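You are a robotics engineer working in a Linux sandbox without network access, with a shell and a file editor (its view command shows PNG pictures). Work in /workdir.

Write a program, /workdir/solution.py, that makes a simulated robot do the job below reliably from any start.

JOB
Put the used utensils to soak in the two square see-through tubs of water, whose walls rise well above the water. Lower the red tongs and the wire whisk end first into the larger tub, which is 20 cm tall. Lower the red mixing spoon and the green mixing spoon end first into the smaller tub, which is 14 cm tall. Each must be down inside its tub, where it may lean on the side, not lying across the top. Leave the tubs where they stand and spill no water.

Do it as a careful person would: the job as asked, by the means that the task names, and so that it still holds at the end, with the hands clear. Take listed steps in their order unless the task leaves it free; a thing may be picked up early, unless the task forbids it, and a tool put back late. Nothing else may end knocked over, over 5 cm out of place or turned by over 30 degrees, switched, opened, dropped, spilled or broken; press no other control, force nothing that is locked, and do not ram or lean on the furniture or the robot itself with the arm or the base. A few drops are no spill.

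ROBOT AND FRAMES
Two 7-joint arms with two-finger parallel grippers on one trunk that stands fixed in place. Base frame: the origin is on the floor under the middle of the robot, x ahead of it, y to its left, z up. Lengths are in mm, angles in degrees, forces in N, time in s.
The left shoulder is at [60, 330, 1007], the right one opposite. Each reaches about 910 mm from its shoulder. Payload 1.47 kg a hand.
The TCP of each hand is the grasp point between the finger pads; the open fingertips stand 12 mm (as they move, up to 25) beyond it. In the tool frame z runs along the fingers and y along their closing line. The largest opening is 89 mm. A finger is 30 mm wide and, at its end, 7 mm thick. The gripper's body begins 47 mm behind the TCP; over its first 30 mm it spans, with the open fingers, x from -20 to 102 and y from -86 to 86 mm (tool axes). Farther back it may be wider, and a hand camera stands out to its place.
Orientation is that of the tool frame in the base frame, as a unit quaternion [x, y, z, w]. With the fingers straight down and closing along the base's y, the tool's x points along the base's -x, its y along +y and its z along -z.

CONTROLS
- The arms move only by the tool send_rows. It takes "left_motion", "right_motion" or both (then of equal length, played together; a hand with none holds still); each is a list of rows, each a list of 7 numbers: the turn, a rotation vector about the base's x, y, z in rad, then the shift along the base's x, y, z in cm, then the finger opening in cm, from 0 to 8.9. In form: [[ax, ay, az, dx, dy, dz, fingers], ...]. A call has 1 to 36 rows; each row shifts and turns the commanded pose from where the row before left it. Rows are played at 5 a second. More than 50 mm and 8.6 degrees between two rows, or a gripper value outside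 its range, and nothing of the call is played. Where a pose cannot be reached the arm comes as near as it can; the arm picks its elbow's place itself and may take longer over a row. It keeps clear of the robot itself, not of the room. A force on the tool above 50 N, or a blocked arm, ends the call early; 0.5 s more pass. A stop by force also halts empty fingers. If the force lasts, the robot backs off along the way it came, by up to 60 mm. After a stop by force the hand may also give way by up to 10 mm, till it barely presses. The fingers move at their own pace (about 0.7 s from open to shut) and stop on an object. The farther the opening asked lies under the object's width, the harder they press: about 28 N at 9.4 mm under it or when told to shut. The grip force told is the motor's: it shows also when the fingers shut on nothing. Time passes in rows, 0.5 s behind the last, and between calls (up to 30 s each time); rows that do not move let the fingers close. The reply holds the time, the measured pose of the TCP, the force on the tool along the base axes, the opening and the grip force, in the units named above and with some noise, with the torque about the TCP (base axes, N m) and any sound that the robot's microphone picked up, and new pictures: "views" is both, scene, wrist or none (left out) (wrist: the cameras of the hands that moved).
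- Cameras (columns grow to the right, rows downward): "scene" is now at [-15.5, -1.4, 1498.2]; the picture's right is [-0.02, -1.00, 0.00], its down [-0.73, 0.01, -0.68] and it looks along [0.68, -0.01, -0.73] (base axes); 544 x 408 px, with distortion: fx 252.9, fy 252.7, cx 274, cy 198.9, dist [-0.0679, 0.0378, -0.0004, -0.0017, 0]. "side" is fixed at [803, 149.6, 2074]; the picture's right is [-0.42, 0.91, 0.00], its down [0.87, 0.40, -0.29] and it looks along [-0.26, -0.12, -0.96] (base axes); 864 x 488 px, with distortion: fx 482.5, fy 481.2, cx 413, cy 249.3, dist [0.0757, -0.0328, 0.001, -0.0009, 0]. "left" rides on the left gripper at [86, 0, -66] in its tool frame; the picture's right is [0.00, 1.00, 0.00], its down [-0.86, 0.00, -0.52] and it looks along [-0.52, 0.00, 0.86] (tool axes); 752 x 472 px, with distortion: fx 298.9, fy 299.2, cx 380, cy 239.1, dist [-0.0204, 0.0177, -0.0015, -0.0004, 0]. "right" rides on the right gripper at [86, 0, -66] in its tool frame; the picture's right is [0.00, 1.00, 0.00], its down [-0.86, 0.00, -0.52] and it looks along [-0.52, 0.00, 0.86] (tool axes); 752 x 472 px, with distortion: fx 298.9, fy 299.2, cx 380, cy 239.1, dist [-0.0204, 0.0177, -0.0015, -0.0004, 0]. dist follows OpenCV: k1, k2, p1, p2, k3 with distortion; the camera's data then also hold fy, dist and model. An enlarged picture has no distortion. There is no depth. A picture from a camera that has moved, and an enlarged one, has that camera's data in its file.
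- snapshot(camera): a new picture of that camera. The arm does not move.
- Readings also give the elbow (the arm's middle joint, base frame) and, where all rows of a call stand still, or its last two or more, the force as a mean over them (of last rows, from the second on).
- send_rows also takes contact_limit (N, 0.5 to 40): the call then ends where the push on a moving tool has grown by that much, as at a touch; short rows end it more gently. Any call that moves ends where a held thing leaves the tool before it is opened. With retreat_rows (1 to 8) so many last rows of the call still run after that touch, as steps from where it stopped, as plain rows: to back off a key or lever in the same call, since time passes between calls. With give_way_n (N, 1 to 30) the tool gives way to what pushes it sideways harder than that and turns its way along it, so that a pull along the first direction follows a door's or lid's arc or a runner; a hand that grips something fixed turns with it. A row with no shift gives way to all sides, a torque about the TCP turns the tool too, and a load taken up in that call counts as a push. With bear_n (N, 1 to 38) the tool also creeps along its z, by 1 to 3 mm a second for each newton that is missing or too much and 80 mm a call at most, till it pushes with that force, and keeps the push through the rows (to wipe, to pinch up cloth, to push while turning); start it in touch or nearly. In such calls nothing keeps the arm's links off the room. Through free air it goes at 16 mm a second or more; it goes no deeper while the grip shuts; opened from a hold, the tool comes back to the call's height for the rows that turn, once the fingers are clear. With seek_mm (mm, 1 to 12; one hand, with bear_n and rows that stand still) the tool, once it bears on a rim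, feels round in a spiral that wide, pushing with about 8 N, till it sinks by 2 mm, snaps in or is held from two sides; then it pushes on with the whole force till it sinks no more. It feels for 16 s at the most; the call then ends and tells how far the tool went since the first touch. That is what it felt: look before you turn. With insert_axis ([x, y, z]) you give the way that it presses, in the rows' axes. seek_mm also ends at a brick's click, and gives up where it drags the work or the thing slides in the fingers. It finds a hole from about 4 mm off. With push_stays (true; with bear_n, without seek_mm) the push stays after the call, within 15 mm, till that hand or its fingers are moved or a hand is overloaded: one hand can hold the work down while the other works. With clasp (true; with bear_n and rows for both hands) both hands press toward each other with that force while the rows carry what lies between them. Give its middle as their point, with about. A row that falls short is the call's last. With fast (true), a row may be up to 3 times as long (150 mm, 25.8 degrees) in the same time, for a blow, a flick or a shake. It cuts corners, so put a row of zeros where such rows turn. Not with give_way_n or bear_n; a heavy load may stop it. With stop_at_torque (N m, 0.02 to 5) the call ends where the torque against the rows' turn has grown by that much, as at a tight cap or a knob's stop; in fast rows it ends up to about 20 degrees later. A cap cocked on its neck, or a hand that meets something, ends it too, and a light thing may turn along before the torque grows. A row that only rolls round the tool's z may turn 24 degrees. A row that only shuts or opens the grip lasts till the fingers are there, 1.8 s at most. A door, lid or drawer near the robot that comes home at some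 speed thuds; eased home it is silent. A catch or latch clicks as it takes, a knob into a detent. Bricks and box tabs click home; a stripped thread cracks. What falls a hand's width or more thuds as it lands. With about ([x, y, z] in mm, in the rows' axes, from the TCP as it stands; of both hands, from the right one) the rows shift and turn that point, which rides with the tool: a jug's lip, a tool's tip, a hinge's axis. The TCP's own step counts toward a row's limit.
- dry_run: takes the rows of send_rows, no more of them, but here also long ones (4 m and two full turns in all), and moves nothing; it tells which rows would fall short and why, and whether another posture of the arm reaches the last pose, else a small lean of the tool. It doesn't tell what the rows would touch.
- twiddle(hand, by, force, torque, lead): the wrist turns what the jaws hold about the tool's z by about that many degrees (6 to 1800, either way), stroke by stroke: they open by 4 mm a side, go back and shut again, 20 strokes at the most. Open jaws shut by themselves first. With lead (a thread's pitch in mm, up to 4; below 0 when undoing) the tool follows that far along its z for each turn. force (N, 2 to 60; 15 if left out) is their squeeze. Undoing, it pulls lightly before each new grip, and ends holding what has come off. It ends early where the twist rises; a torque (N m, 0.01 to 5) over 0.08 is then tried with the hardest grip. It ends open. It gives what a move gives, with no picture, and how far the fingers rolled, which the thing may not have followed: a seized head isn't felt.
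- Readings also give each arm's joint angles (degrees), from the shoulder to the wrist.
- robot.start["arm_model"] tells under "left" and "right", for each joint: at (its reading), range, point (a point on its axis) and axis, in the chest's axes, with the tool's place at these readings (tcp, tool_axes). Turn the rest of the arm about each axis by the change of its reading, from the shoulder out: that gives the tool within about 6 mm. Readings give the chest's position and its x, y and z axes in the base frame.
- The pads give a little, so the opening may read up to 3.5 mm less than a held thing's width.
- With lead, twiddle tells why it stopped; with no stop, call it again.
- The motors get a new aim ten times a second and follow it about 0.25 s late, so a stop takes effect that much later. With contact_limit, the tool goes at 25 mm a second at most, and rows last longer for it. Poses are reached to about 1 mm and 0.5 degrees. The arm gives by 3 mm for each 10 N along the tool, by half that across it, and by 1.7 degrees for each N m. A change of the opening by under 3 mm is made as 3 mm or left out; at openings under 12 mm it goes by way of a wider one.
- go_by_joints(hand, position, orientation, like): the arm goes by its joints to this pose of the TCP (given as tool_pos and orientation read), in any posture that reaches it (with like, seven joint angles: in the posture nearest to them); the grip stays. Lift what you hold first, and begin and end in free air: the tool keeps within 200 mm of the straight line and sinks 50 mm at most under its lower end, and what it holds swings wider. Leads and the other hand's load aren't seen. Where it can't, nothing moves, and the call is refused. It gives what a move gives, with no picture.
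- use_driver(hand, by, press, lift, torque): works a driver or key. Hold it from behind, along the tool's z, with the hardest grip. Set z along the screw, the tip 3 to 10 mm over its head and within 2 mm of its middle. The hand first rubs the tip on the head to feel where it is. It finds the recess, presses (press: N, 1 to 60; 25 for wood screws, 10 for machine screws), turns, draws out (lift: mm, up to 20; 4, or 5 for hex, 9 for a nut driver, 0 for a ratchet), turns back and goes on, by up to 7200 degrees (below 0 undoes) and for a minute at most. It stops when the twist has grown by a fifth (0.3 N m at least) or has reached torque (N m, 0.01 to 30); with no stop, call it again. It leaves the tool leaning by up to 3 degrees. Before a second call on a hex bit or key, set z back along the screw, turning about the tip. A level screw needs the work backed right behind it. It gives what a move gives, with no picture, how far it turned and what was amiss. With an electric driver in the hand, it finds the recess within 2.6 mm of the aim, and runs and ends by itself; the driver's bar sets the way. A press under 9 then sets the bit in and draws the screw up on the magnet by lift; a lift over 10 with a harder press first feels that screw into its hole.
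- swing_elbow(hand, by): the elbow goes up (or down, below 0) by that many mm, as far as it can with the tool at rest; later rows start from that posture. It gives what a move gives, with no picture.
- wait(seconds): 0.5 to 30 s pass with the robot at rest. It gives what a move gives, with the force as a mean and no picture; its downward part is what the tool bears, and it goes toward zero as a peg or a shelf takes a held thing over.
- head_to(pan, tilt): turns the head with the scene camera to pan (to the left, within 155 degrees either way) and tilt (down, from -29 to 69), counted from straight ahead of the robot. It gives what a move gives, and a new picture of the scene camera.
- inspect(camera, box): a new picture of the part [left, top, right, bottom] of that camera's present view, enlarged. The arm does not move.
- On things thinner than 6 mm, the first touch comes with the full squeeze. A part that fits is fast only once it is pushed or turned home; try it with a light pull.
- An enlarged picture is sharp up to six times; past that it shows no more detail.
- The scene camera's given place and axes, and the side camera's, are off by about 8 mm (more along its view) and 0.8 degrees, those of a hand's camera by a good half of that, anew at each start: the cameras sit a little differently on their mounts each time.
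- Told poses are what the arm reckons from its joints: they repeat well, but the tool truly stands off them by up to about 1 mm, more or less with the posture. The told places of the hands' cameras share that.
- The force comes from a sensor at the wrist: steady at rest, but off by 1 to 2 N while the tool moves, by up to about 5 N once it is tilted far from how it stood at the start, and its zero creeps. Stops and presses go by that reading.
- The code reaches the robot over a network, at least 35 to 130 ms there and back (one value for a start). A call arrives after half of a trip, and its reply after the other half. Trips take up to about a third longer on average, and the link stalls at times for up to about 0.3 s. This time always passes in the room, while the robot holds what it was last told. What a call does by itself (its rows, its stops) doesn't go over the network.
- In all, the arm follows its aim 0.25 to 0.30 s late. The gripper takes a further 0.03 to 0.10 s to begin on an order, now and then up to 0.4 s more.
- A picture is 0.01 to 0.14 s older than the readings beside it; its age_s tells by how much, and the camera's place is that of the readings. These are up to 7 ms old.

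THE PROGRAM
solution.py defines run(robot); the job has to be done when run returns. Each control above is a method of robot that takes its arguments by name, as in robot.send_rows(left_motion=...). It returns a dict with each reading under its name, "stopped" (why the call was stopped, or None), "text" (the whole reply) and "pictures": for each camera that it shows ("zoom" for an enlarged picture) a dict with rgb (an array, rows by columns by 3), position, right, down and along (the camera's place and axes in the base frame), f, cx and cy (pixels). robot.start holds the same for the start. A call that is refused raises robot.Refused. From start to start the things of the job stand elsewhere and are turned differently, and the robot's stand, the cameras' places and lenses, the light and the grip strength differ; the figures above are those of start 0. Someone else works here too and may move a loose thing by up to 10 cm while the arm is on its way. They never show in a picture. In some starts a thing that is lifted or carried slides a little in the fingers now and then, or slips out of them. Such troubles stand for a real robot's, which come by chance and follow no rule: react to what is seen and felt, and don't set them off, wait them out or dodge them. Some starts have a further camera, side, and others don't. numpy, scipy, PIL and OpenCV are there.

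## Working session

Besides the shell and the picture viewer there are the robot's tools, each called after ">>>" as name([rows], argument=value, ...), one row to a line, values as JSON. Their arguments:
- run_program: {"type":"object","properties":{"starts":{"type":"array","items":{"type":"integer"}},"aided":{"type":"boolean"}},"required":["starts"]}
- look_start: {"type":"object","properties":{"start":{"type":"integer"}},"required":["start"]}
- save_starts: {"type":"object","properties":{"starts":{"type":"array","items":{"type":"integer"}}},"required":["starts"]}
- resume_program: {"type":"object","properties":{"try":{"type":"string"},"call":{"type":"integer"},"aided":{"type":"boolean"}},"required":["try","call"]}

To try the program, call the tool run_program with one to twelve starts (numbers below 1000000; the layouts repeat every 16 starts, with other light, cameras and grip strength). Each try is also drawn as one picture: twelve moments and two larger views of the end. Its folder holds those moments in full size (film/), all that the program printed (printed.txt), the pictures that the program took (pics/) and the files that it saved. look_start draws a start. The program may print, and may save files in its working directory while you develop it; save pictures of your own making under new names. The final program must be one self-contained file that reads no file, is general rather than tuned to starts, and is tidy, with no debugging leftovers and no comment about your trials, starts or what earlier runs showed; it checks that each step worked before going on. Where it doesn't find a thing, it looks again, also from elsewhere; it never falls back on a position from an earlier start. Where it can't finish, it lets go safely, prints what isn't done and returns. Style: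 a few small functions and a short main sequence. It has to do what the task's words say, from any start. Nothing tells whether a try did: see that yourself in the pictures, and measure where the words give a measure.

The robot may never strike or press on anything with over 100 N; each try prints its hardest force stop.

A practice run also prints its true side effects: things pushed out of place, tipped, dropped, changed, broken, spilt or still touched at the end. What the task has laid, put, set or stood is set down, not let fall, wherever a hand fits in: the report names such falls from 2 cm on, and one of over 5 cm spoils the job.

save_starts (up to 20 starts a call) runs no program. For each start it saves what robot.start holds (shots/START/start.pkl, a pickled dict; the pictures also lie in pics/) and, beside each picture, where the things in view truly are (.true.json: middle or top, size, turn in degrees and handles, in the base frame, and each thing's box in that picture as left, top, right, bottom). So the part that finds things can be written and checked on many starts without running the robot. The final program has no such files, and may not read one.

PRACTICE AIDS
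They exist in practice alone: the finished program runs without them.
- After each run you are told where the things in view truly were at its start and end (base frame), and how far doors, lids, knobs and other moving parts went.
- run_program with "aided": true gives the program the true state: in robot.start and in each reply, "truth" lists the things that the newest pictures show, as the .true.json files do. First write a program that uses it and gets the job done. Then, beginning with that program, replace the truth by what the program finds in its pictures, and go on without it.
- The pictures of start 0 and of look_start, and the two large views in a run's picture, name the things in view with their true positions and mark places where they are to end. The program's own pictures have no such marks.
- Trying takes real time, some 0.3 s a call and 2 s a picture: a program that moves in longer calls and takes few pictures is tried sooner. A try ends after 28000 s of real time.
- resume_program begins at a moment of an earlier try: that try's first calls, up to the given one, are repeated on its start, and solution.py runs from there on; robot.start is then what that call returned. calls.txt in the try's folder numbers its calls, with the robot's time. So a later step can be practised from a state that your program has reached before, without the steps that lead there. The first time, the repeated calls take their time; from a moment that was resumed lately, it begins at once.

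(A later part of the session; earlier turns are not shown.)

View /workdir/my/a.png

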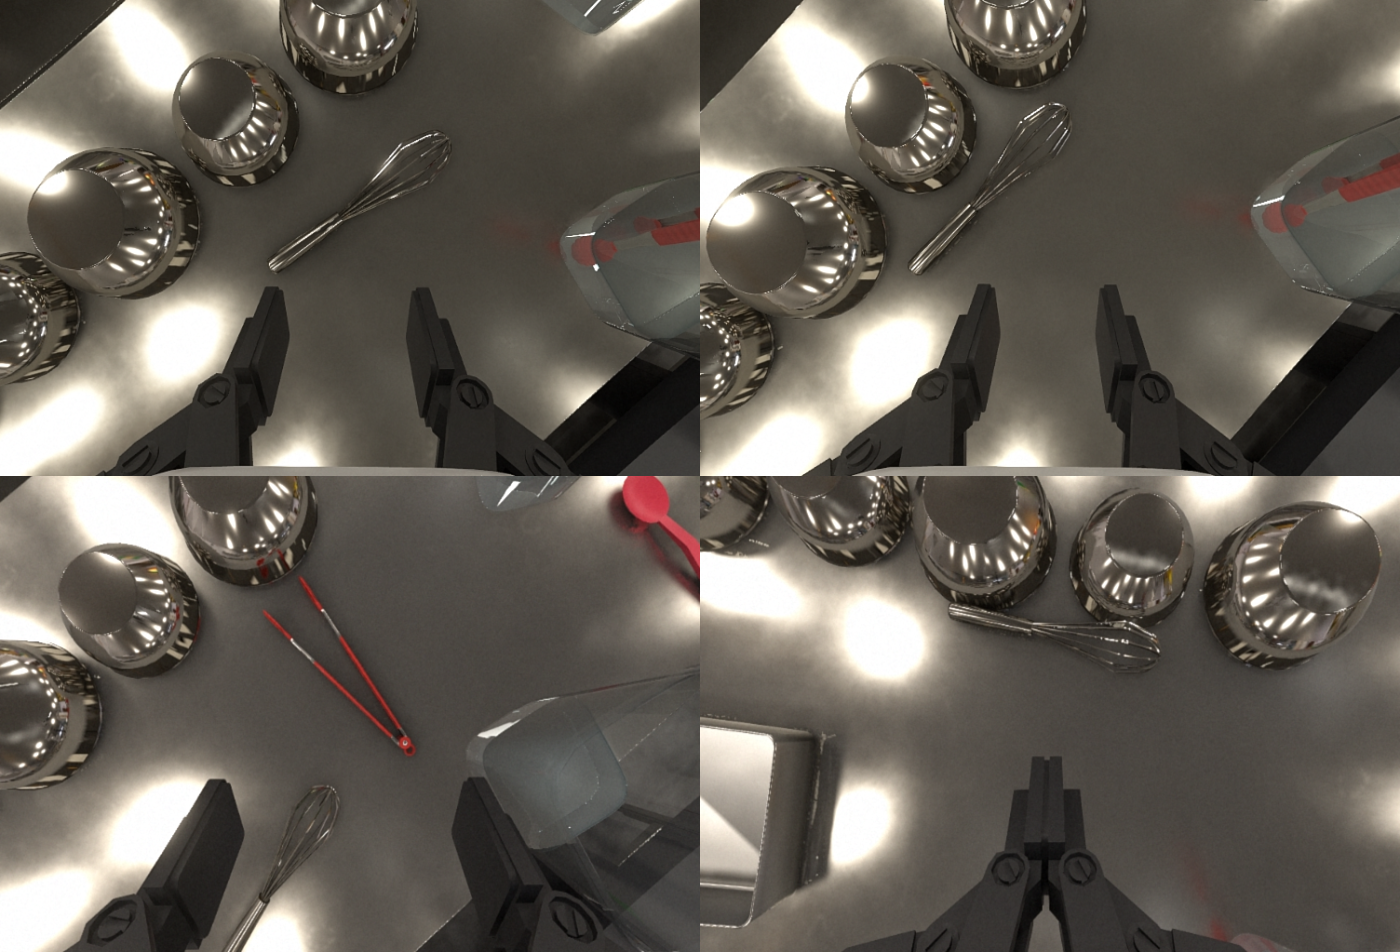

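```bash
cd /workdir && wc -l src/*.py && cat src/a_geo.py src/b_vis.py
```

```text
  163 src/a_geo.py
  266 src/b_vis.py
  140 src/c_arm.py
  288 src/d_plan.py
  117 src/e_move.py
  296 src/f_job.py
 1270 total
"""Stand four utensils, working end down, in two tubs of water.

Poses are 4x4 matrices in the base frame, lengths are in mm. A utensil's frame lies under the
end of its handle with x toward the working end; a tub's frame lies under its middle.
"""
from collections import namedtuple
from contextlib import suppress
from functools import cache
from itertools import product

import cv2
import numpy as np
from scipy.optimize import least_squares, minimize
from scipy.spatial import ConvexHull, cKDTree
from scipy.spatial.transform import Rotation
from scipy.special import softmax

RANDOM = np.random.default_rng(0)


class Trouble(Exception):
    """A step did not work."""


# ---------------------------------------------------------------- geometry

def pose(at=(0, 0, 0), axes=np.eye(3)):
    """Poses from places and rotation matrices, singly or in arrays."""
    at, axes = np.asarray(at, float), np.asarray(axes, float)
    out = np.zeros(np.broadcast_shapes(at.shape[:-1], axes.shape[:-2]) + (4, 4))
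    out[..., :3, :3], out[..., :3, 3], out[..., 3, 3] = axes, at, 1
    return out


def columns(*values):
    return np.stack(np.broadcast_arrays(*values), -1)


def shift(x=0, y=0, z=0):
    return pose(columns(x, y, z))


def spin(vectors):
    """Poses turned by rotation vectors."""
    matrices = Rotation.from_rotvec(np.reshape(vectors, (-1, 3))).as_matrix()
    return pose(axes=matrices.reshape(np.shape(vectors) + (3,)))


def turn(axis, degrees):
    """Poses turned about the axis 'x', 'y' or 'z'."""
    return spin(np.radians(degrees)[..., None] * np.eye(3)["xyz".index(axis)])


def twist(start, end):
    """The rotation vectors that turn the start poses into the end poses."""
    return Rotation.from_matrix(end[..., :3, :3] @ start[..., :3, :3].swapaxes(-1, -2)).as_rotvec()


def blend(start, end, count):
    """Paths (paths, count, 4, 4) of even steps from the start poses to the end poses."""
    part = np.linspace(0, 1, count + 1)[1:, None]
    path = spin(part * twist(start, end)[:, None]) @ start[..., None, :, :]
    path[..., :3, 3] = start[..., None, :3, 3] + part * (end - start)[:, None, :3, 3]
    return path


def carry(frame, points):
    """Points (..., n, 3) given in a frame (..., 4, 4), in the frame's parent."""
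    return points @ frame[..., :3, :3].swapaxes(-1, -2) + frame[..., None, :3, 3]


def placed(frame, balls):
    """Balls (x, y, z, radius) given in a frame, in the frame's parent."""
    centres = carry(frame, balls[..., :3])
    return np.concatenate([centres, np.broadcast_to(balls[..., 3:], centres.shape[:-1] + (1,))], -1)


def bottom(balls):
    return (balls[..., 2] - balls[..., 3]).min(-1)


def norm(vectors):
    return np.linalg.norm(vectors, axis=-1)


def unit(vectors):
    return vectors / norm(vectors)[..., None]


def grid(*values):
    """All combinations of the values, one array for each list given."""
    return [axis.ravel() for axis in np.meshgrid(*values, indexing="ij")]


def chain(*nodes, step=12):
    """Balls strung along a line through the nodes."""
    nodes = np.array(nodes, float)
    run = np.r_[0, np.cumsum(norm(np.diff(nodes[:, :3], axis=0)))]
    places = np.linspace(0, run[-1], int(run[-1] / step) + 2)
    return np.stack([np.interp(places, run, column) for column in nodes.T], 1)


def square_distance(xy, half, corner=30):
    """Signed distance from the outline of a square with round corners."""
    over = np.abs(xy) - np.asarray(half - corner)[..., None]
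    return norm(over.clip(0)) + over.max(-1).clip(None, 0) - corner


# ---------------------------------------------------------------- the things

# weight is in N; balance is measured from the handle's end, and so is grip: where the hold may
# begin, where it ends for soaking, and where for sliding. roll is the hand's lean to the side.
Utensil = namedtuple("Utensil", "tub cue length weight balance grip roll strokes")
# foot, rim and water are half widths; level is the water's depth.
Tub = namedtuple("Tub", "height foot rim water level")

TONGS = [[(7, 0, 22, 7), (18, 0, 22, 8)],
         [(38, -8, 15, 3.5), (275, -33, 15, 3.5)], [(38, 8, 15, 3.5), (275, 33, 15, 3.5)]]
TONGS_ON_SIDE = [[(7, 0, 14, 5), (22, 0, 15, 7)],
                 [(46, 0, 8, 10), (174, 0, 5, 11)], [(238, 0, 4, 11), (263, 0, 4, 15)],
                 [(46, 0, 27, 10), (174, 0, 53, 11)], [(238, 0, 64, 11), (263, 0, 69, 15)]]
WHISK = [[(11, 0, 12, 11.5), (116, 0, 19, 8.5)], [(130, 0, 20, 6), (240, 0, 28, 31), (266, 0, 29, 27)]]
SPOON = [[(9, 0, 4, 11.5), (130, 0, 14, 6.5), (184, 0, 11, 5.5)],
         [(198, 0, 11, 16), (220, 0, 11, 26), (243, 0, 11, 17)]]
UTENSILS = {"tongs": Utensil("large tub", "red", 278, 1.5, 140, (48, 80, 180), 13, TONGS),
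            "tipped tongs": Utensil("large tub", "red", 278, 1.5, 140, (52, 80, 120), 13, TONGS_ON_SIDE),
            "whisk": Utensil("large tub", "wire", 293, 1.3, 195, (38, 70, 115), 14, WHISK),
            "red spoon": Utensil("small tub", "red", 260, 0.9, 125, (60, 100, 175), 7, SPOON),
            "green spoon": Utensil("small tub", "green", 260, 0.9, 125, (60, 100, 175), 7, SPOON)}
JOB = {"large tub": ("tongs", "whisk"), "small tub": ("red spoon", "green spoon")}
TUBS = {"large tub": Tub(200, 76, 85, 77.5, 55), "small tub": Tub(140, 66, 75, 70.5, 45)}


def guises(name):
    """The names of a thing for each way in which it can lie."""
    return ("tongs", "tipped tongs") if "tongs" in name else (name,)


def balls_of(name, step=12):
    return np.vstack([chain(*stroke, step=step) for stroke in UTENSILS[name].strokes])


def section(name, along):
    """How far a utensil's parts lie aside, how high, and their radius, so far from the handle's end."""
    balls = np.abs(balls_of(name, step=3))
    weights = softmax(-((np.asarray(along)[..., None] - balls[:, 0]) / 4) ** 2, axis=-1)
    return np.moveaxis(weights @ balls[:, 1:], -1, 0)


def spine(name, along):
    """Frames on a utensil's centre line, so far from the handle's end."""
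    return shift(along, 0, section(name, along)[1])


def middle_of(name, frame):
    return (frame if name in TUBS else frame @ shift(UTENSILS[name].length / 2))[:3, 3]


def head_of(name):
    """The frame in the middle of a utensil's working end."""
    return spine(name, UTENSILS[name].length - 25)


# ---------------------------------------------------------------- seeing

CELL = 4
AREA = np.stack(np.meshgrid(np.arange(200, 1150, CELL), np.arange(-800, 1000, CELL), 0, indexing="ij"), -1)[:, :, 0]


def project(picture, points):
    """Pixel coordinates of points in the base frame."""
    seen = (points - picture["position"]) @ np.array([picture[k] for k in ("right", "down", "along")]).T
    x, y = np.moveaxis((seen[..., :2] / seen[..., 2:].clip(1)).clip(-3, 3), -1, 0)
    k1, k2, p1, p2, _ = picture.get("dist", np.zeros(5))
    r2 = x * x + y * y
    radial = 1 + k1 * r2 + k2 * r2 * r2
    u = x * radial + 2 * p1 * x * y + p2 * (r2 + 2 * x * x)
    v = y * radial + 2 * p2 * x * y + p1 * (r2 + 2 * y * y)
    return u * picture["f"] + picture["cx"], v * picture.get("fy", picture["f"]) + picture["cy"]


def pixels_per_mm(picture, points):
    return picture["f"] / ((points - picture["position"]) @ picture["along"]).clip(20)


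def sample(image, picture, points):
    """An image's values where a picture shows the points; 0 outside it."""
    u, v = (c.reshape(-1, c.shape[-1]).astype(np.float32) for c in project(picture, points))
    return cv2.remap(image, u, v, cv2.INTER_LINEAR).reshape(points.shape[:-1])


def blur(image, sigma):
    return cv2.GaussianBlur(image, (0, 0), sigma)


def spread(image, size):
    return cv2.dilate(image, cv2.getStructuringElement(cv2.MORPH_ELLIPSE, (size, size)))


def ramp(value, low, high):
    return np.clip((value - low) / (high - low), 0, 1)


def over_usual(image):
    """An image less its usual value, taken from its middle."""
    rows, cols = image.shape
    return image - np.median(image[rows // 6:rows * 3 // 5, cols // 4:cols * 3 // 4])


def tints(picture):
    """How much redder, greener and bluer than usual each pixel is."""
    r, g, b = np.moveaxis(np.log(blur(picture["rgb"].astype(np.float32), 0.7) + 8), -1, 0)
    return np.array([over_usual(tint) for tint in (r - np.maximum(g, b), g - np.maximum(r, b), (g + b) / 2 - r)])


def shades(picture):
    return np.log(picture["rgb"].mean(2, np.float32) + 15)


def wires(image, plain):
    """Where the plain parts of an image are dense with fine lines, from 0 to 1."""
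    fine = over_usual(blur(np.abs(blur(image, 0.7) - blur(image, 2)), 1))
    return -spread(-spread(ramp(fine, 0.01, 0.035) * plain, 11), 13)


def cues(picture):
    """Maps up to 1 of what the fingers leave in view, and of what looks red, green, like wire and like water."""
    if "cues" not in picture:
        seen = np.ones(picture["rgb"].shape[:2], np.float32)
        for *centre, radius in picture.get("fingers", ()):
            u, v = project(picture, np.array(centre))
            cv2.circle(seen, (int(u), int(v)), int((radius + 6) * pixels_per_mm(picture, np.array(centre))), 0, -1)
        red, green, blue = tints(picture)
        red, green = ramp(red, 0.45, 0.9), ramp(green, 0.25, 0.55)
        plain = seen * (1 - spread(np.maximum(red, green), 7))
        glare = spread(ramp(picture["rgb"].max(2).astype(np.float32), 225, 245), 7)
        picture["cues"] = {"seen": seen, "red": red * seen, "green": green * seen,
                           "wire": wires(shades(picture), plain),
                           "water": (blur(blue, 1) / 0.07).clip(-1, 1) * plain * (1 - glare)}
    return picture["cues"]


def layers(pictures, cue, points):
    return np.array([sample(cues(picture)[cue], picture, points) for picture in pictures])


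def overlay(pictures, cue, points):
    """A cue at points, averaged over the pictures that show them."""
    return layers(pictures, cue, points).sum(0) / layers(pictures, "seen", points).sum(0).clip(1)


def table_height(pictures):
    """The height of the table, from where the pictures agree on the coloured things that lie on it."""
    def agreement(height):
        views = sum(layers(pictures, cue, AREA + (0, 0, height + 11)) for cue in ("red", "green"))
        return (views.sum(0) ** 2).sum() / ((views ** 2).sum() + 1)

    rough = max(range(650, 1050, 12), key=agreement)
    return max(range(rough - 12, rough + 13), key=agreement)


@cache
def template(name, band):
    """Points on and around a thing, with weights that average to 1 on it and count against it around it."""
    xy = columns(*grid(np.arange(-119, 340, 2), np.arange(-119, 120, 2)))
    if name in TUBS:
        gap, height = square_distance(xy, TUBS[name].water, 26), np.full(len(xy), TUBS[name].level)
    else:
        balls = balls_of(name, step=3)
        gaps = norm(xy[:, None] - balls[:, :2]) - balls[:, 3]
        gap, height = gaps.min(1), balls[gaps.argmin(1), 2]
    margin, band, against = (4, 20, 2) if name == "whisk" else (1, band, 1)
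    inside, around = (gap < 0) & (gap > -20), (gap > margin) & (gap < margin + band)
    weights = inside / inside.sum() - against * around / around.sum()
    return np.c_[xy, height][weights != 0], weights[weights != 0]


def footprint(name, frame):
    points, weights = template(name, 8)
    return carry(frame, points[weights > 0])[:, :2]


def search(name, view, allowed):
    """The best (x, y, yaw) for a thing in a map of the area, with its middle in the allowed cells."""
    points, weights = template(name, 26 if name in TUBS else 14)
    middle, reach = np.r_[points[:, :2].mean(0), 0], 208 // CELL
    best = (-np.inf,)
    for yaw in range(0, 90 if name in TUBS else 360, 4):
        cells = np.rint(carry(turn("z", yaw), points - middle)[:, :2] / CELL).astype(int) + reach
        kernel = np.zeros((2 * reach + 1,) * 2, np.float32)
        np.add.at(kernel, tuple(cells.T), weights)
        scores = cv2.filter2D(view, -1, kernel, borderType=cv2.BORDER_CONSTANT) - 2 * ~allowed
        origin = AREA.reshape(-1, 3)[scores.argmax()] - carry(turn("z", yaw), middle[None])[0]
        best = max(best, (scores.max(), *origin[:2], yaw))
    return best[1:]


def polish(score, steps):
    """The values near zero where the score is highest, and that score."""
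    simplex = np.vstack([np.zeros(len(steps)), np.diag(steps)])
    fit = minimize(lambda values: -score(values), simplex[0], method="Nelder-Mead",
                   options={"initial_simplex": simplex, "xatol": 0.1, "fatol": 1e-4})
    return fit.x, -fit.fun


def cue_of(name):
    return "water" if name in TUBS else UTENSILS[name].cue


def refine(name, pictures, start):
    """The best pose for a thing near a pose, how well it matches, and how much of it is in view, up to 1."""
    points, weights = template(name, 8)

    def frame(values):
        return start @ shift(*values[:2]) @ turn("z", values[2])

    values, score = polish(lambda v: overlay(pictures, cue_of(name), carry(frame(v), points)) @ weights, [4, 4, 2])
    shown = overlay(pictures, "seen", carry(frame(values), points)) @ weights.clip(0)
    return frame(values), score / max(shown, 0.3), shown


def locate(name, pictures, world, allowed):
    """As refine, for a thing anywhere in the allowed cells; other known things are left out of account."""
    level = AREA + (0, 0, world.table + (TUBS[name].level if name in TUBS else head_of(name)[2, 3]))
    free = world.room(columns(*np.moveaxis(level, -1, 0), 0), [*guises(name), "clutter", "left", "right"]) > 10
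    x, y, yaw = search(name, overlay(pictures, cue_of(name), level) * (free | (name in TUBS)), allowed)
    return refine(name, pictures, shift(x, y, world.table) @ turn("z", yaw))


def recognise(name, pictures, world, allowed):
    """As locate, for a thing that may lie in any way; the name for that way comes first."""
    return max(((guise, *locate(guise, pictures, world, allowed)) for guise in guises(name)), key=lambda seen: seen[2])


def camera_of(picture):
    return pose(picture["position"], columns(picture["right"], picture["down"], picture["along"]))


def taken_from(picture, camera):
    return picture | dict(zip(("right", "down", "along", "position"), camera[:3].T))


def remounted(picture, error):
    """A picture whose camera's place is corrected by a pose."""
    return taken_from(picture, camera_of(picture) @ error)


def calibrate(pictures, world):
    """The errors of the hands' cameras, and the table's height, with which the pictures agree best."""
    sightings = {name: [] for name in world.poses}
    for name, picture in product(world.poses, pictures):
        frame, score, shown = refine(name, [picture], world.poses[name])
        if score > 0.4 and shown > 0.97:
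            marks = carry(frame, spine(name, np.array([50, 220]))[:, :3, 3])
            sightings[name].append((picture, carry(np.linalg.inv(camera_of(picture)), marks), marks[:, 2:]))

    def errors(values):
        return dict(zip(("left", "right"), (pose(2.5 * v[:3]) @ spin(0.005 * v[3:]) for v in values[1:].reshape(2, 6))))

    def misses(values):
        out, mounts = [values], errors(values)
        for seen in filter(None, sightings.values()):
            marks = []
            for picture, rays, heights in seen:
                camera = camera_of(picture) @ mounts[picture["side"]]
                rays = rays @ camera[:3, :3].T
                marks.append(camera[:3, 3] + rays * (heights + 40 * values[0] - camera[2, 3]) / rays[:, 2:])
            out.append((marks - np.mean(marks, 0)).ravel() / 2.5)
        return np.concatenate(out)

    values = least_squares(misses, np.zeros(13), loss="soft_l1").x
    return errors(values), world.table + 40 * values[0]


def near(place, radius):
    """The cells of the area within a radius of a place."""
    return norm(AREA[..., :2] - place[:2]) < radius


def well_seen(pictures, world):
    """The cells of the area that two pictures or more show, and that are not far out of reach."""
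    return (layers(pictures, "seen", AREA + (0, 0, world.table)).sum(0) > 1.5) & (AREA[..., 0] < 920)


def clutter(pictures, world):
    """Balls that cover whatever else stands on the table: places over it where the pictures all show edges."""
    points = AREA + (0, 0, world.table + 45)
    solid = (overlay(pictures, "wire", points) > 0.75) & (layers(pictures, "seen", points).sum(0) > 0.5)
    solid = spread(-spread(-solid.astype(np.float32), 4), 4)[::2, ::2] > 0
    balls = columns(*points[::2, ::2][solid].T, 8) - (0, 0, 25, 0)
    front = min(frame[0, 3] for frame in world.poses.values())
    balls = balls[(world.room(balls, ["clutter"]) > 20) & ((balls[:, 0] > front) | (np.abs(balls[:, 1]) > 700))]
    return np.vstack([balls + (0, 0, lift, 0) for lift in (-10, 5, 20, 35, 50)])


def halved(picture):
    rgb = cv2.resize(picture["rgb"], None, fx=0.5, fy=0.5, interpolation=cv2.INTER_AREA)
    return picture | {"rgb": rgb} | {key: picture[key] / 2 for key in ("f", "fy", "cx", "cy")}


def change(picture, before):
    """A picture whose cues show only what is new since an earlier picture of the same view."""
    now, then = tints(picture), tints(before).clip(0)
    plain = 1 - spread(ramp(np.maximum(now, then)[0], 0.45, 0.9), 7)
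    return picture | {"cues": {"red": ramp(now[0] - then[0], 0.15, 0.45), "green": ramp(now[1] - then[1], 0.1, 0.3),
                               "wire": wires(shades(picture) - shades(before), plain)}}


def matches(name, picture, strings, counted=1):
    """How well a picture shows a utensil along each string of balls, allowing for its camera's error."""
    centres, radii = strings[..., :3], strings[..., 3:].clip(6)
    image = blur(cues(picture)[cue_of(name)], 3 * pixels_per_mm(picture, centres.mean((0, 1))))
    side = unit(np.cross(centres.mean(1) - picture["position"], centres[:, -1] - centres[:, 0]))[:, None]

    def match(error):
        inside, outside = (sum(sample(image, picture, centres + side * (error + way * reach)) for way in (-1, 1))
                           for reach in (radii / 2, radii + 12))
        return (((inside - outside) / 2 - 0.15) * counted).mean(1) - (error / 90) ** 2

    return np.max([match(error) for error in range(-32, 33, 4)], 0)


def likeness(picture, before, points):
    """How alike the edges are where two pictures of the same view show the points, from -1 to 1."""
    edges = [sample(np.tanh((blur(grey, 1.5) - blur(grey, 4)) / 0.03), picture, points)
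             for grey in (shades(picture), shades(before))]
    return edges[0] @ edges[1] / (norm(edges[0]) * norm(edges[1]) + 1e-6)
```

```bash
cd /workdir && cat src/c_arm.py src/d_plan.py
```

```text
# ---------------------------------------------------------------- the robot's shape and the room

JOINT_LOW = np.radians([-110, -65, -75, 30, -160, -50, -170])
JOINT_HIGH = np.radians([110, 95, 75, 152, 160, 142, 170])
PARKED = np.radians([-56, 6, 0, 90, 80, 127, -104])
CAMERA = shift(86, 0, -66) @ turn("y", -31.2) @ turn("z", 90)
OPEN = 89
FINGER_BALLS = 12


def fingertips(opening):
    """The outer corners of the fingertips in the tool frame; they swing forward as they close."""
    beyond = np.sqrt(55 ** 2 - (opening / 2 - 9) ** 2) - 30
    return np.stack([columns(x, side * (opening / 2 + 7), beyond) for x in (-15, 15) for side in (-1, 1)], -2)


def hand_balls(opening):
    """Balls that cover the hand in its tool frame, those of the fingers first."""
    tip, half = fingertips(opening)[..., 0, 2], opening / 2
    fingers = [(x, side * (half + r - 2), tip - back, r)
               for side in (-1, 1) for x in (-9, 9) for back, r in ((6, 6), (22, 8), (42, 10))]
    knuckles = [(0, side * y, z, 20) for side in (-1, 1)
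                for y, z in ((half + 18, tip - 64), (38 + 0.33 * opening, -72), (48, -92))]
    body = [(0, y, z, r) for y in (-18, 18) for z, r in ((-70, 24), (-95, 38), (-130, 42))]
    camera = [(86, y, -66, 22) for y in (-12, 12)] + [(70, 0, -95, 16), (52, 0, -120, 16)]
    balls = fingers + knuckles + body + camera + [(0, 0, -175, 52)]
    return np.stack(np.broadcast_arrays(*[columns(*ball) for ball in balls]), -2)


class Kinematics:
    """Forward and inverse kinematics of one arm, for many postures at once."""

    def __init__(self, start, side):
        model = start["arm_model"][side]
        chest = pose(start["chest position"], np.transpose(start["chest axes"]))
        self.zero = np.radians(model["at"])
        self.axes = unit(np.array(model["axis"]) @ chest[:3, :3].T)
        self.points = carry(chest, np.array(model["point"]))
        tool_axes = Rotation.from_matrix(np.transpose(model["tool_axes"])).as_matrix()
        self.tool = chest @ pose(model["tcp"], tool_axes)

    def bearing(self, places):
        """The directions from the shoulder to places, in radians about the vertical."""
        away = places - self.points[0]
        return np.arctan2(away[..., 1], away[..., 0])

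    def forward(self, joints):
        """Tool poses, and a point on each joint's axis and its direction."""
        frame, points, axes = np.tile(np.eye(4), (len(joints), 1, 1)), [], []
        for point, axis, angle in zip(self.points, self.axes, (joints - self.zero).T):
            points.append(frame[:, :3, :3] @ point + frame[:, :3, 3])
            axes.append(frame[:, :3, :3] @ axis)
            swing = Rotation.from_rotvec(angle[:, None] * axis).as_matrix()
            frame = frame @ pose(point - swing @ point, swing)
        return frame @ self.tool, np.stack(points, 1), np.stack(axes, 1)

    def nearer(self, joints, goals, ease):
        """One step of the joints toward tool poses, eased away from their ends; and the miss before it."""
        tool, points, axes = self.forward(joints)
        miss = np.c_[(goals - tool)[:, :3, 3] / 300, twist(tool, goals)][..., None]
        jacobian = np.dstack([np.cross(axes, tool[:, None, :3, 3] - points) / 300, axes]).swapaxes(1, 2)
        away = -ease * (0.25 * off_middle(joints) ** 9 + 0.05 * joints * np.eye(7)[2])[..., None]
        square = jacobian @ jacobian.swapaxes(1, 2) + 1e-3 * np.eye(6)
        step = (jacobian.swapaxes(1, 2) @ np.linalg.solve(square, miss - jacobian @ away) + away)[..., 0]
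        return joints + step / (np.abs(step).max(1, keepdims=True) / 0.4).clip(1), norm(miss[..., 0])

    def inverse(self, goals, joints=None):
        """Postures for tool poses, near the given ones or else easy ones, and whether they reach."""
        if joints is None:
            joints = np.tile(np.radians([0, 5, 0, 80, 0, 70, 0]), (len(goals), 1))
            joints[:, 0] = self.bearing(goals[:, :3, 3] - 150 * goals[:, :3, 2]) * self.axes[0, 2]
            for count in range(34):
                joints, _ = self.nearer(joints, goals, ease=1)
                roll = (joints[:, 6] + np.pi) % (2 * np.pi) - np.pi
                joints = joints.clip(JOINT_LOW, JOINT_HIGH)
                joints[:, 6] = roll if count < 20 else joints[:, 6]
        for _ in range(7):
            joints, miss = self.nearer(joints, goals, ease=0)
            joints = joints.clip(JOINT_LOW, JOINT_HIGH)
        return joints, miss < 0.004

    def links(self, joints):
        """Tool poses, and balls that cover the upper arm, the forearm and the wrist."""
        tool, points, axes = self.forward(joints)
        shoulder, elbow, wrist = points[:, 1], points[:, 3], points[:, 4]
        heel = wrist + axes[:, 4] * ((elbow - wrist) * axes[:, 4]).sum(1, keepdims=True)
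        centres = [(shoulder + elbow) / 2, elbow, *np.linspace(heel, wrist, 6),
                   tool[:, :3, 3] - 225 * tool[:, :3, 2]]
        radii = np.broadcast_to(np.c_[[90, 100, 90, 80, 65, 62, 65, 72, 55]], (len(joints), 9, 1))
        return tool, np.dstack([np.stack(centres, 1), radii])


def off_middle(joints):
    """How far joints are from the middle of their range, from -1 to 1."""
    return (2 * joints - JOINT_HIGH - JOINT_LOW) / (JOINT_HIGH - JOINT_LOW)


class World:
    """What is known of the table and the things on it."""

    def __init__(self):
        self.table, self.table_doubt, self.utensil_margin, self.poses = 970, 30, 4, {}
        self.borne, self.doubted = [], set()
        self.solids = {"mast": chain((-20, 0, 750, 80), (-20, 0, 1560, 90), step=60)}

    def set_table(self, height):
        self.poses = {name: shift(z=height - self.table) @ frame for name, frame in self.poses.items()}
        self.table = height

    def found(self, name, frame):
        """Note a thing that rests on the table; the table reaches at least as far as such things."""
        self.poses = {other: self.poses[other] for other in self.poses if other not in guises(name)} | {name: frame}
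        feet = columns(*grid((-55, 55), (-55, 55), (0,))) if name in TUBS else columns([50, 210], 0, 0)
        self.borne.extend(carry(frame, feet)[:, :2])

    def overhang(self, frames):
        """How far a utensil at these poses lies beyond the part of the table that is known."""
        edges, feet = ConvexHull(self.borne).equations, carry(frames, columns([70, 200], 0, 0))
        return (feet[..., :2] @ edges[:, :2].T + edges[:, 2]).max((-2, -1))

    def room(self, balls, but=()):
        """The free room around each ball, with some things left out; the table does not count."""
        solids = {name: placed(frame, balls_of(name) + (0, 0, 0, self.utensil_margin))
                  for name, frame in self.poses.items() if name in UTENSILS} | self.solids
        others = np.vstack([solid for name, solid in solids.items() if name not in but])
        reach, nearest = cKDTree(others[:, :3]).query(balls[..., :3], k=2)
        room = (reach - others[nearest, 3]).min(-1)
        for name in TUBS.keys() & self.poses.keys():
            tub, local = TUBS[name], carry(np.linalg.inv(self.poses[name]), balls[..., :3])
            half = np.interp(local[..., 2], (0, tub.height), (tub.foot, tub.rim))
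            wall = square_distance(local[..., :2], half - 2)
            room = np.minimum(room, np.hypot(wall, (local[..., 2] - tub.height).clip(0)) - 2)
        return room - balls[..., 3]

    def hand_room(self, tools, opening, but):
        """The least free room around the hand at each tool pose; the fingers may touch the table."""
        balls = placed(tools, hand_balls(opening))
        return np.minimum(self.room(balls, but).min(-1), bottom(balls[..., FINGER_BALLS:, :]) - self.table)


# ---------------------------------------------------------------- planning

HOVER, OVER_RIM = 120, 35
GYRATION = 85  # the radius about its balance at which the table's friction acts on a utensil
# act is "soak", "slide" or "nudge"; hold is the tool's pose in the utensil's frame; joints is the posture
# over it; path is the way of that frame.
Plan = namedtuple("Plan", "cost name act arm opening hold joints path")
NO_PLAN = Plan(np.inf, *[None] * 7)


def cramped(room, wish, least):
    """A cost for having less room than wished for; endless under the least that will do."""
    return np.where(room < least, np.inf, ((wish - room).clip(0) / (wish - least)) ** 2)


def draw(costs, count):
    """Indices drawn at random, the cheap ones most often."""
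    if not np.isfinite(costs).any():
        raise Trouble("there is no way to do it")
    odds = np.exp(costs.min() - costs)
    return RANDOM.choice(len(costs), count, p=odds / odds.sum())


def sweep(arm, joints, paths, opening, name):
    """Follow paths of tool poses from postures: the last postures, and the costs of the worst steps."""
    joints, worst = np.broadcast_to(joints, (len(paths), 7)).copy(), np.zeros(len(paths))
    for tools in paths.swapaxes(0, 1):
        live = np.isfinite(worst)
        if live.any():
            moved, reached = arm.inverse(tools[live], joints[live])
            cost = (off_middle(moved) ** 12).sum(1) + (np.abs(moved - joints[live]).max(1) / 0.7) ** 4
            cost += cramped(arm.rooms(moved, np.broadcast_to(opening, len(paths))[live], name), 28, 9)
            joints[live], worst[live] = moved, np.where(reached, np.maximum(worst[live], cost), np.inf)
    return joints, worst


def rises(tools, heights):
    """Paths upward from tool poses, in the plane between the fingers."""
    up = unit(np.eye(3)[2] - tools[..., :3, 1] * tools[..., 2:3, 1])
    return pose(columns(heights) * up[..., None, :]) @ tools[..., None, :, :]


def grasps(name, places, tilts, rolls=(-1, 0, 1)):
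    """Holds that pinch a utensil just over the table, the openings for them, and their costs."""
    utensil = UTENSILS[name]
    along, tilt, roll, flip = grid(places, tilts, rolls, (0, 180))
    holds = spine(name, along) @ turn("x", roll * utensil.roll) @ turn("y", 180 - tilt) @ turn("z", flip)
    lowest = carry(holds, np.vstack([fingertips(22), fingertips(44)]))[..., 2].min(1)
    costs = np.where(tilt < 0, tilt / 12, (tilt - 15) / 45) ** 2 + roll ** 2
    costs += (utensil.weight * (along - utensil.balance) / 200) ** 2
    aside, _, radius = section(name, along)
    return holds @ shift(z=(1 - lowest) / holds[:, 2, 2]), 2 * (aside + radius) + 30, costs


def picks(arm, name, tools, openings):
    """Postures at grasping tool poses and over them, and the costs of picking there."""
    low, reached = arm.inverse(tools)
    high, costs = sweep(arm, low, rises(tools, np.linspace(0, HOVER, 4)), openings, name)
    return low, high, np.where(reached, costs, np.inf)


def leanings(name, inset, rolls):
    """Poses in its tub's frame of a utensil that stands on the floor and passes so far from the rim."""
    tub = TUBS[UTENSILS[name].tub]
    x, y, side, roll = grid(*[np.linspace(-1, 1, 7) * (tub.foot - inset - 6)] * 2,
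                            np.radians(np.arange(0, 360, 15)), rolls)
    way = columns(np.cos(side), np.sin(side), 0)
    rim = way * (tub.rim - inset) / np.abs(way).max(1, keepdims=True) ** 0.75
    down = unit(columns(x, y, 25 - tub.height) - rim)
    across = unit(np.cross(down, way))
    outward = ((down * way).sum(1) < -0.15) & (np.abs(np.cross(down, way)[:, 2]) < 0.25)
    frames = pose(columns(x, y, 0), columns(down, across, np.cross(down, across)))
    frames = (frames @ turn("x", roll) @ np.linalg.inv(head_of(name)))[outward]
    return shift(z=4 - bottom(placed(frames, balls_of(name)))) @ frames


def stands(world, name):
    return world.poses[UTENSILS[name].tub] @ leanings(name, 28, np.arange(0, 360, 15))


def stand_costs(world, name, frames):
    """The costs of the room on the way down to these poses; in the large tub, keep to one wall."""
    heights = np.linspace(0, TUBS[UTENSILS[name].tub].height, 6)
    balls = placed(shift(z=heights) @ frames[:, None], balls_of(name, 18))
    costs = cramped(world.room(balls, UTENSILS).min((1, 2)), 22, 7)
    costs += cramped(world.room(balls, [name]).min((1, 2)), 12, -10)
    return costs + (UTENSILS[name].tub == "large tub") * (norm(frames[:, :2, 0]) / 0.35) ** 2


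def release_costs(arm, name, frames, holds, openings):
    """The costs of letting go at these poses: the hand's room, its reach, and the twist on the grip."""
    tools, utensil = frames @ holds, UTENSILS[name]
    lever = (frames @ spine(name, utensil.balance) - tools)[:, :3, 3]
    torque = utensil.weight * np.cross(lever, tools[:, :3, 1])[:, 2]
    wrist = norm(tools[:, :3, 3] - 240 * tools[:, :3, 2] - arm.points[1])
    costs = cramped(arm.world.hand_room(tools, openings, [name, arm.side]), 28, 10) + (torque / 70) ** 4
    return costs + cramped(np.minimum(wrist - 300, 720 - wrist), 60, 0) + cramped(-tools[:, 2, 2], 0.3, 0)


def over_rim(name, frames):
    return shift(z=TUBS[UTENSILS[name].tub].height + OVER_RIM) @ frames


def retreats(tools):
    """Tool paths back from a utensil that was let go, and upward."""
    back = tools @ shift(z=-70)
    return np.stack([tools @ shift(z=-35), back, shift(z=60) @ back], -3)


def lowerings(name, tools):
    """Tool paths from over the rim down to these poses, and away again."""
    over = over_rim(name, tools)
    return np.concatenate([over[:, None], blend(over, tools, 4), retreats(tools)], 1)


def raisings(arm, name, frames):
    """Paths of a utensil: tipped up about its working end, lifted, and carried to over these poses.

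    The whisk would swing in the fingers, so the table bears its head until it is upright.
    """
    world, head, count = arm.world, head_of(name), len(frames)
    start, end = world.poses[name] @ head, over_rim(name, frames) @ head
    first = shift(z=RANDOM.choice([0] if name == "whisk" else [20, 20, 120, 220], count)) @ start
    swing = arm.bearing(start[:3, 3]) - arm.bearing(end[:, :3, 3])
    swing = np.degrees(swing) * RANDOM.uniform(0, 1.5, count) + RANDOM.normal(0, 25, count)
    rising = blend(first, pose(first[:, :3, 3], (turn("z", swing) @ end)[:, :3, :3]), 10)
    sunk = world.table - bottom(placed(rising @ np.linalg.inv(head), balls_of(name)))
    rising = shift(z=sunk.clip(0) + np.linspace(1, 10, 10)) @ rising
    high = shift(z=RANDOM.choice([0, 0, 50, 100], count)) @ end
    lifted = shift(z=high[:, 2, 3] - rising[:, -1, 2, 3]) @ rising[:, -1]
    legs = [blend(start, first, 3), rising, blend(rising[:, -1], lifted, 3), blend(lifted, high, 6), end[:, None]]
    return np.concatenate(legs, 1) @ np.linalg.inv(head)


def load_costs(world, name, paths):
    """The costs of the room that a carried utensil has along its paths."""
    room = world.room(placed(paths, balls_of(name, 20)), [name]).min(2)
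    at_first = world.room(placed(world.poses[name], balls_of(name, 20)), [name]).min()
    return cramped(room, 30, min(8, at_first - 3)).mean(1) * 2


def plan_soak(arm, name):
    """The cheapest way found for an arm to take a utensil from the table to over its tub."""
    world = arm.world
    holds, openings, costs = grasps(name, np.linspace(*UTENSILS[name].grip[:2], 5), np.arange(-15, 46, 5))
    low, high, pick_costs = picks(arm, name, world.poses[name] @ holds, openings)
    hold = draw((costs + pick_costs) / 2, 9000)
    frames = RANDOM.permutation(stands(world, name))[:2500]
    in_tub = stand_costs(world, name, frames)
    stand = draw(in_tub / 2, len(hold))
    costs = (costs + pick_costs)[hold] + in_tub[stand]
    costs += release_costs(arm, name, frames[stand], holds[hold], openings[hold])
    tried = np.unique(draw(costs / 2, 1500))
    tools = frames[stand[tried]] @ holds[hold[tried]]
    reached = arm.inverse(tools)[1] & arm.inverse(over_rim(name, tools))[1]
    tried = tried[draw(np.where(reached, costs[tried] / 2, np.inf), 700)]
    hold, frames, costs = hold[tried], frames[stand[tried]], costs[tried]
    paths = raisings(arm, name, frames)
    tools = np.concatenate([paths @ holds[hold, None], lowerings(name, frames @ holds[hold])], 1)
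    costs += load_costs(world, name, paths) + sweep(arm, low[hold], tools, openings[hold], name)[1]
    best = costs.argmin()
    hold = hold[best]
    return Plan(costs[best], name, "soak", arm, openings[hold], holds[hold], high[hold], paths[best])


def plan_lowering(plan, hold, shunned):
    """The pose in its tub for a utensil that hangs over it, with its head away from shunned poses."""
    arm, name, head = plan.arm, plan.name, head_of(plan.name)
    frames = stands(arm.world, name)
    costs = (norm(twist(arm.at, frames @ hold)) / 0.6) ** 2
    for frame in shunned:
        costs += cramped(norm(((frames - frame) @ head)[:, :2, 3]), 50, 15)
    tried = costs.argsort()[:2000]
    frames, costs = frames[tried], costs[tried]
    costs += stand_costs(arm.world, name, frames) + release_costs(arm, name, frames, hold, plan.opening)
    tried = costs.argsort()[:300]
    frames, costs = frames[tried], costs[tried]
    tools = np.concatenate([blend(arm.at, over_rim(name, frames @ hold), 3), lowerings(name, frames @ hold)], 1)
    costs += sweep(arm, arm.joints, tools, plan.opening, name)[1]
    if not np.isfinite(costs.min()):
        raise Trouble("there is no way down into the tub")
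    return frames[costs.argmin()]


def spots(arm, name, count=1500):
    """Poses on the table near a utensil, and the costs of its lying there."""
    world, middle = arm.world, shift(UTENSILS[name].length / 2)
    x, y, yaw = RANDOM.normal(0, (110, 110, 70), (count, 3)).T
    frames = world.poses[name] @ middle @ shift(x, y) @ turn("z", yaw) @ np.linalg.inv(middle)
    costs = cramped(-world.overhang(frames), 20, -10) + np.hypot(x, y) / 300 + np.abs(yaw) / 200
    costs += cramped(world.room(placed(frames, balls_of(name)), [name]).min(1), 60, 15)
    frames, costs = frames[np.isfinite(costs)], costs[np.isfinite(costs)]
    holds, openings, _ = grasps(name, UTENSILS[name].grip[:1], (25,), (0,))
    ease = [picks(arm, name, frames @ hold, openings[0] + 30)[2].clip(0, 3) for hold in holds]
    return frames, costs + np.min(ease, 0) + np.mean(ease, 0) / 3


def plan_slide(arm, name):
    """A way to move a utensil over the table to where it is easier to take; the cost includes that."""
    world, start, utensil = arm.world, arm.world.poses[name], UTENSILS[name]
    holds, openings, costs = grasps(name, np.linspace(*utensil.grip[::2], 12), np.arange(-60, 46, 7.5))
    low, high, pick_costs = picks(arm, name, start @ holds, openings)
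    ends, end_costs = spots(arm, name)
    hold, end = draw(costs + pick_costs, 500), draw(end_costs, 500)
    balanced = utensil.weight * np.abs(holds[hold, 0, 3] - utensil.balance) < 50
    lift = shift(z=np.where(balanced, RANDOM.choice([6, 80], len(hold)), 6))
    grip = shift(holds[hold, 0, 3])
    across = blend(lift @ start @ grip, lift @ ends[end] @ grip, 10) @ np.linalg.inv(grip)[:, None]
    paths = np.concatenate([(lift @ start)[:, None], across, ends[end, None]], 1)
    tools = np.concatenate([paths @ holds[hold, None], rises(ends[end] @ holds[hold], (40, 80))], 1)
    costs = (costs + pick_costs)[hold] + load_costs(world, name, paths)
    costs += sweep(arm, low[hold], tools, openings[hold], name)[1]
    costs += cramped(-world.overhang(paths).max(1), 0, min(-30, -10 - world.overhang(start)))
    plans = [NO_PLAN]
    for i in (costs + end_costs[end]).argsort()[:3]:
        world.poses[name] = ends[end[i]]
        cost = costs[i] / 3 + min(best_plan(plan_soak, [arm], name).cost, 10 + end_costs[end[i]])
        plans.append(Plan(cost, name, "slide", arm, openings[hold[i]], holds[hold[i]], high[hold[i]], paths[i]))
    world.poses[name] = start
    return min(plans, key=lambda plan: plan.cost)


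def nudges(name, count):
    """Random pushes across a utensil, in its frame: the tool's pose, its shift, the utensil's end pose, the cost."""
    utensil = UTENSILS[name]
    along, gap, far, yaw = RANDOM.uniform((12, 15, 30, 0), (utensil.length - 12, 50, 100, 360), (count, 4)).T
    way, lean = RANDOM.choice([-1, 1], count), RANDOM.uniform(-0.75, 0.75, (count, 3)) * (1, 1, 0)
    aside, _, radius = section(name, along)
    tools = spin(lean) @ turn("z", yaw) @ turn("y", 180)
    tips = carry(tools, fingertips(0))
    tools = shift(along, -way * (aside + radius + gap), 1) @ pose(-tips[range(count), tips[..., 2].argmin(1)]) @ tools
    lever = along - utensil.balance
    rate = way * far / (lever ** 2 + GYRATION ** 2)
    ends = shift(utensil.balance, rate * GYRATION ** 2) @ turn("z", np.degrees(rate * lever)) @ shift(-utensil.balance)
    return tools, shift(y=way * (gap + far)), ends, norm(lean) ** 2 + gap / 50


def pinch_costs(arm, name, frames):
    """How hard it is to pinch a utensil that lies at these poses."""
    holds, openings, _ = grasps(name, np.linspace(*UTENSILS[name].grip[::2], 3), (-20, 20))
    costs = picks(arm, name, (frames[:, None] @ holds).reshape(-1, 4, 4), np.tile(openings + 10, len(frames)))[2]
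    costs, reach = costs.clip(0, 8).reshape(len(frames), -1), norm((frames @ shift(70))[:, :3, 3] - arm.points[1])
    return costs.min(1) + costs.mean(1) + (reach / 500) ** 4


def plan_nudge(arm, name):
    """A push with the shut fingers for a utensil that cannot be pinched where it lies."""
    world, start = arm.world, arm.world.poses[name]
    holds, pushes, ends, costs = nudges(name, 4000)
    costs += cramped(world.hand_room(start @ holds, 0, [arm.side]), 12, 4)
    costs += cramped(-world.overhang(start @ ends), 20, -10)
    costs += 8 * cramped(world.room(placed(start @ ends, balls_of(name)), [name]), 60, -30).mean(1)
    tried = np.unique(draw(costs / 2, 1500))
    holds, ends, paths = holds[tried], start @ ends[tried], blend(start, start @ pushes[tried], 5)
    low, high, pick_costs = picks(arm, name, start @ holds, 0)
    tools = np.concatenate([paths @ holds[:, None], rises(paths[:, -1] @ holds, (40, 80))], 1)
    costs = costs[tried] + pick_costs + sweep(arm, low, tools, 0, name)[1]
    tried = np.unique(draw(costs / 2, 60))
    costs = costs[tried] + pinch_costs(arm, name, ends[tried])
    best = tried[costs.argmin()]
    return Plan(costs.min(), name, "nudge", arm, 0, holds[best], high[best], paths[best])


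def best_plan(planner, arms, name):
    plans = [NO_PLAN]
    for arm in arms:
        with suppress(Trouble):
            plans.append(planner(arm, name))
    return min(plans, key=lambda plan: plan.cost)


def choose_plan(arms, names, easy):
    """The first plan that is easy enough for one of these utensils, or else the cheapest.

    Only where there is none is a utensil nudged, or may the hand come close to another.
    """
    for margin, planners in product((4, -5), ((plan_soak, plan_slide), (plan_nudge,))):
        arms[0].world.utensil_margin, plans = margin, []
        for name, planner in product(names, planners):
            plans.append(best_plan(planner, arms, name))
            if plans[-1].cost < easy:
                break
        best = min(plans, key=lambda plan: plan.cost)
        if np.isfinite(best.cost):
            return best
    raise Trouble("there is no way to take the " + " or the ".join(names))
```

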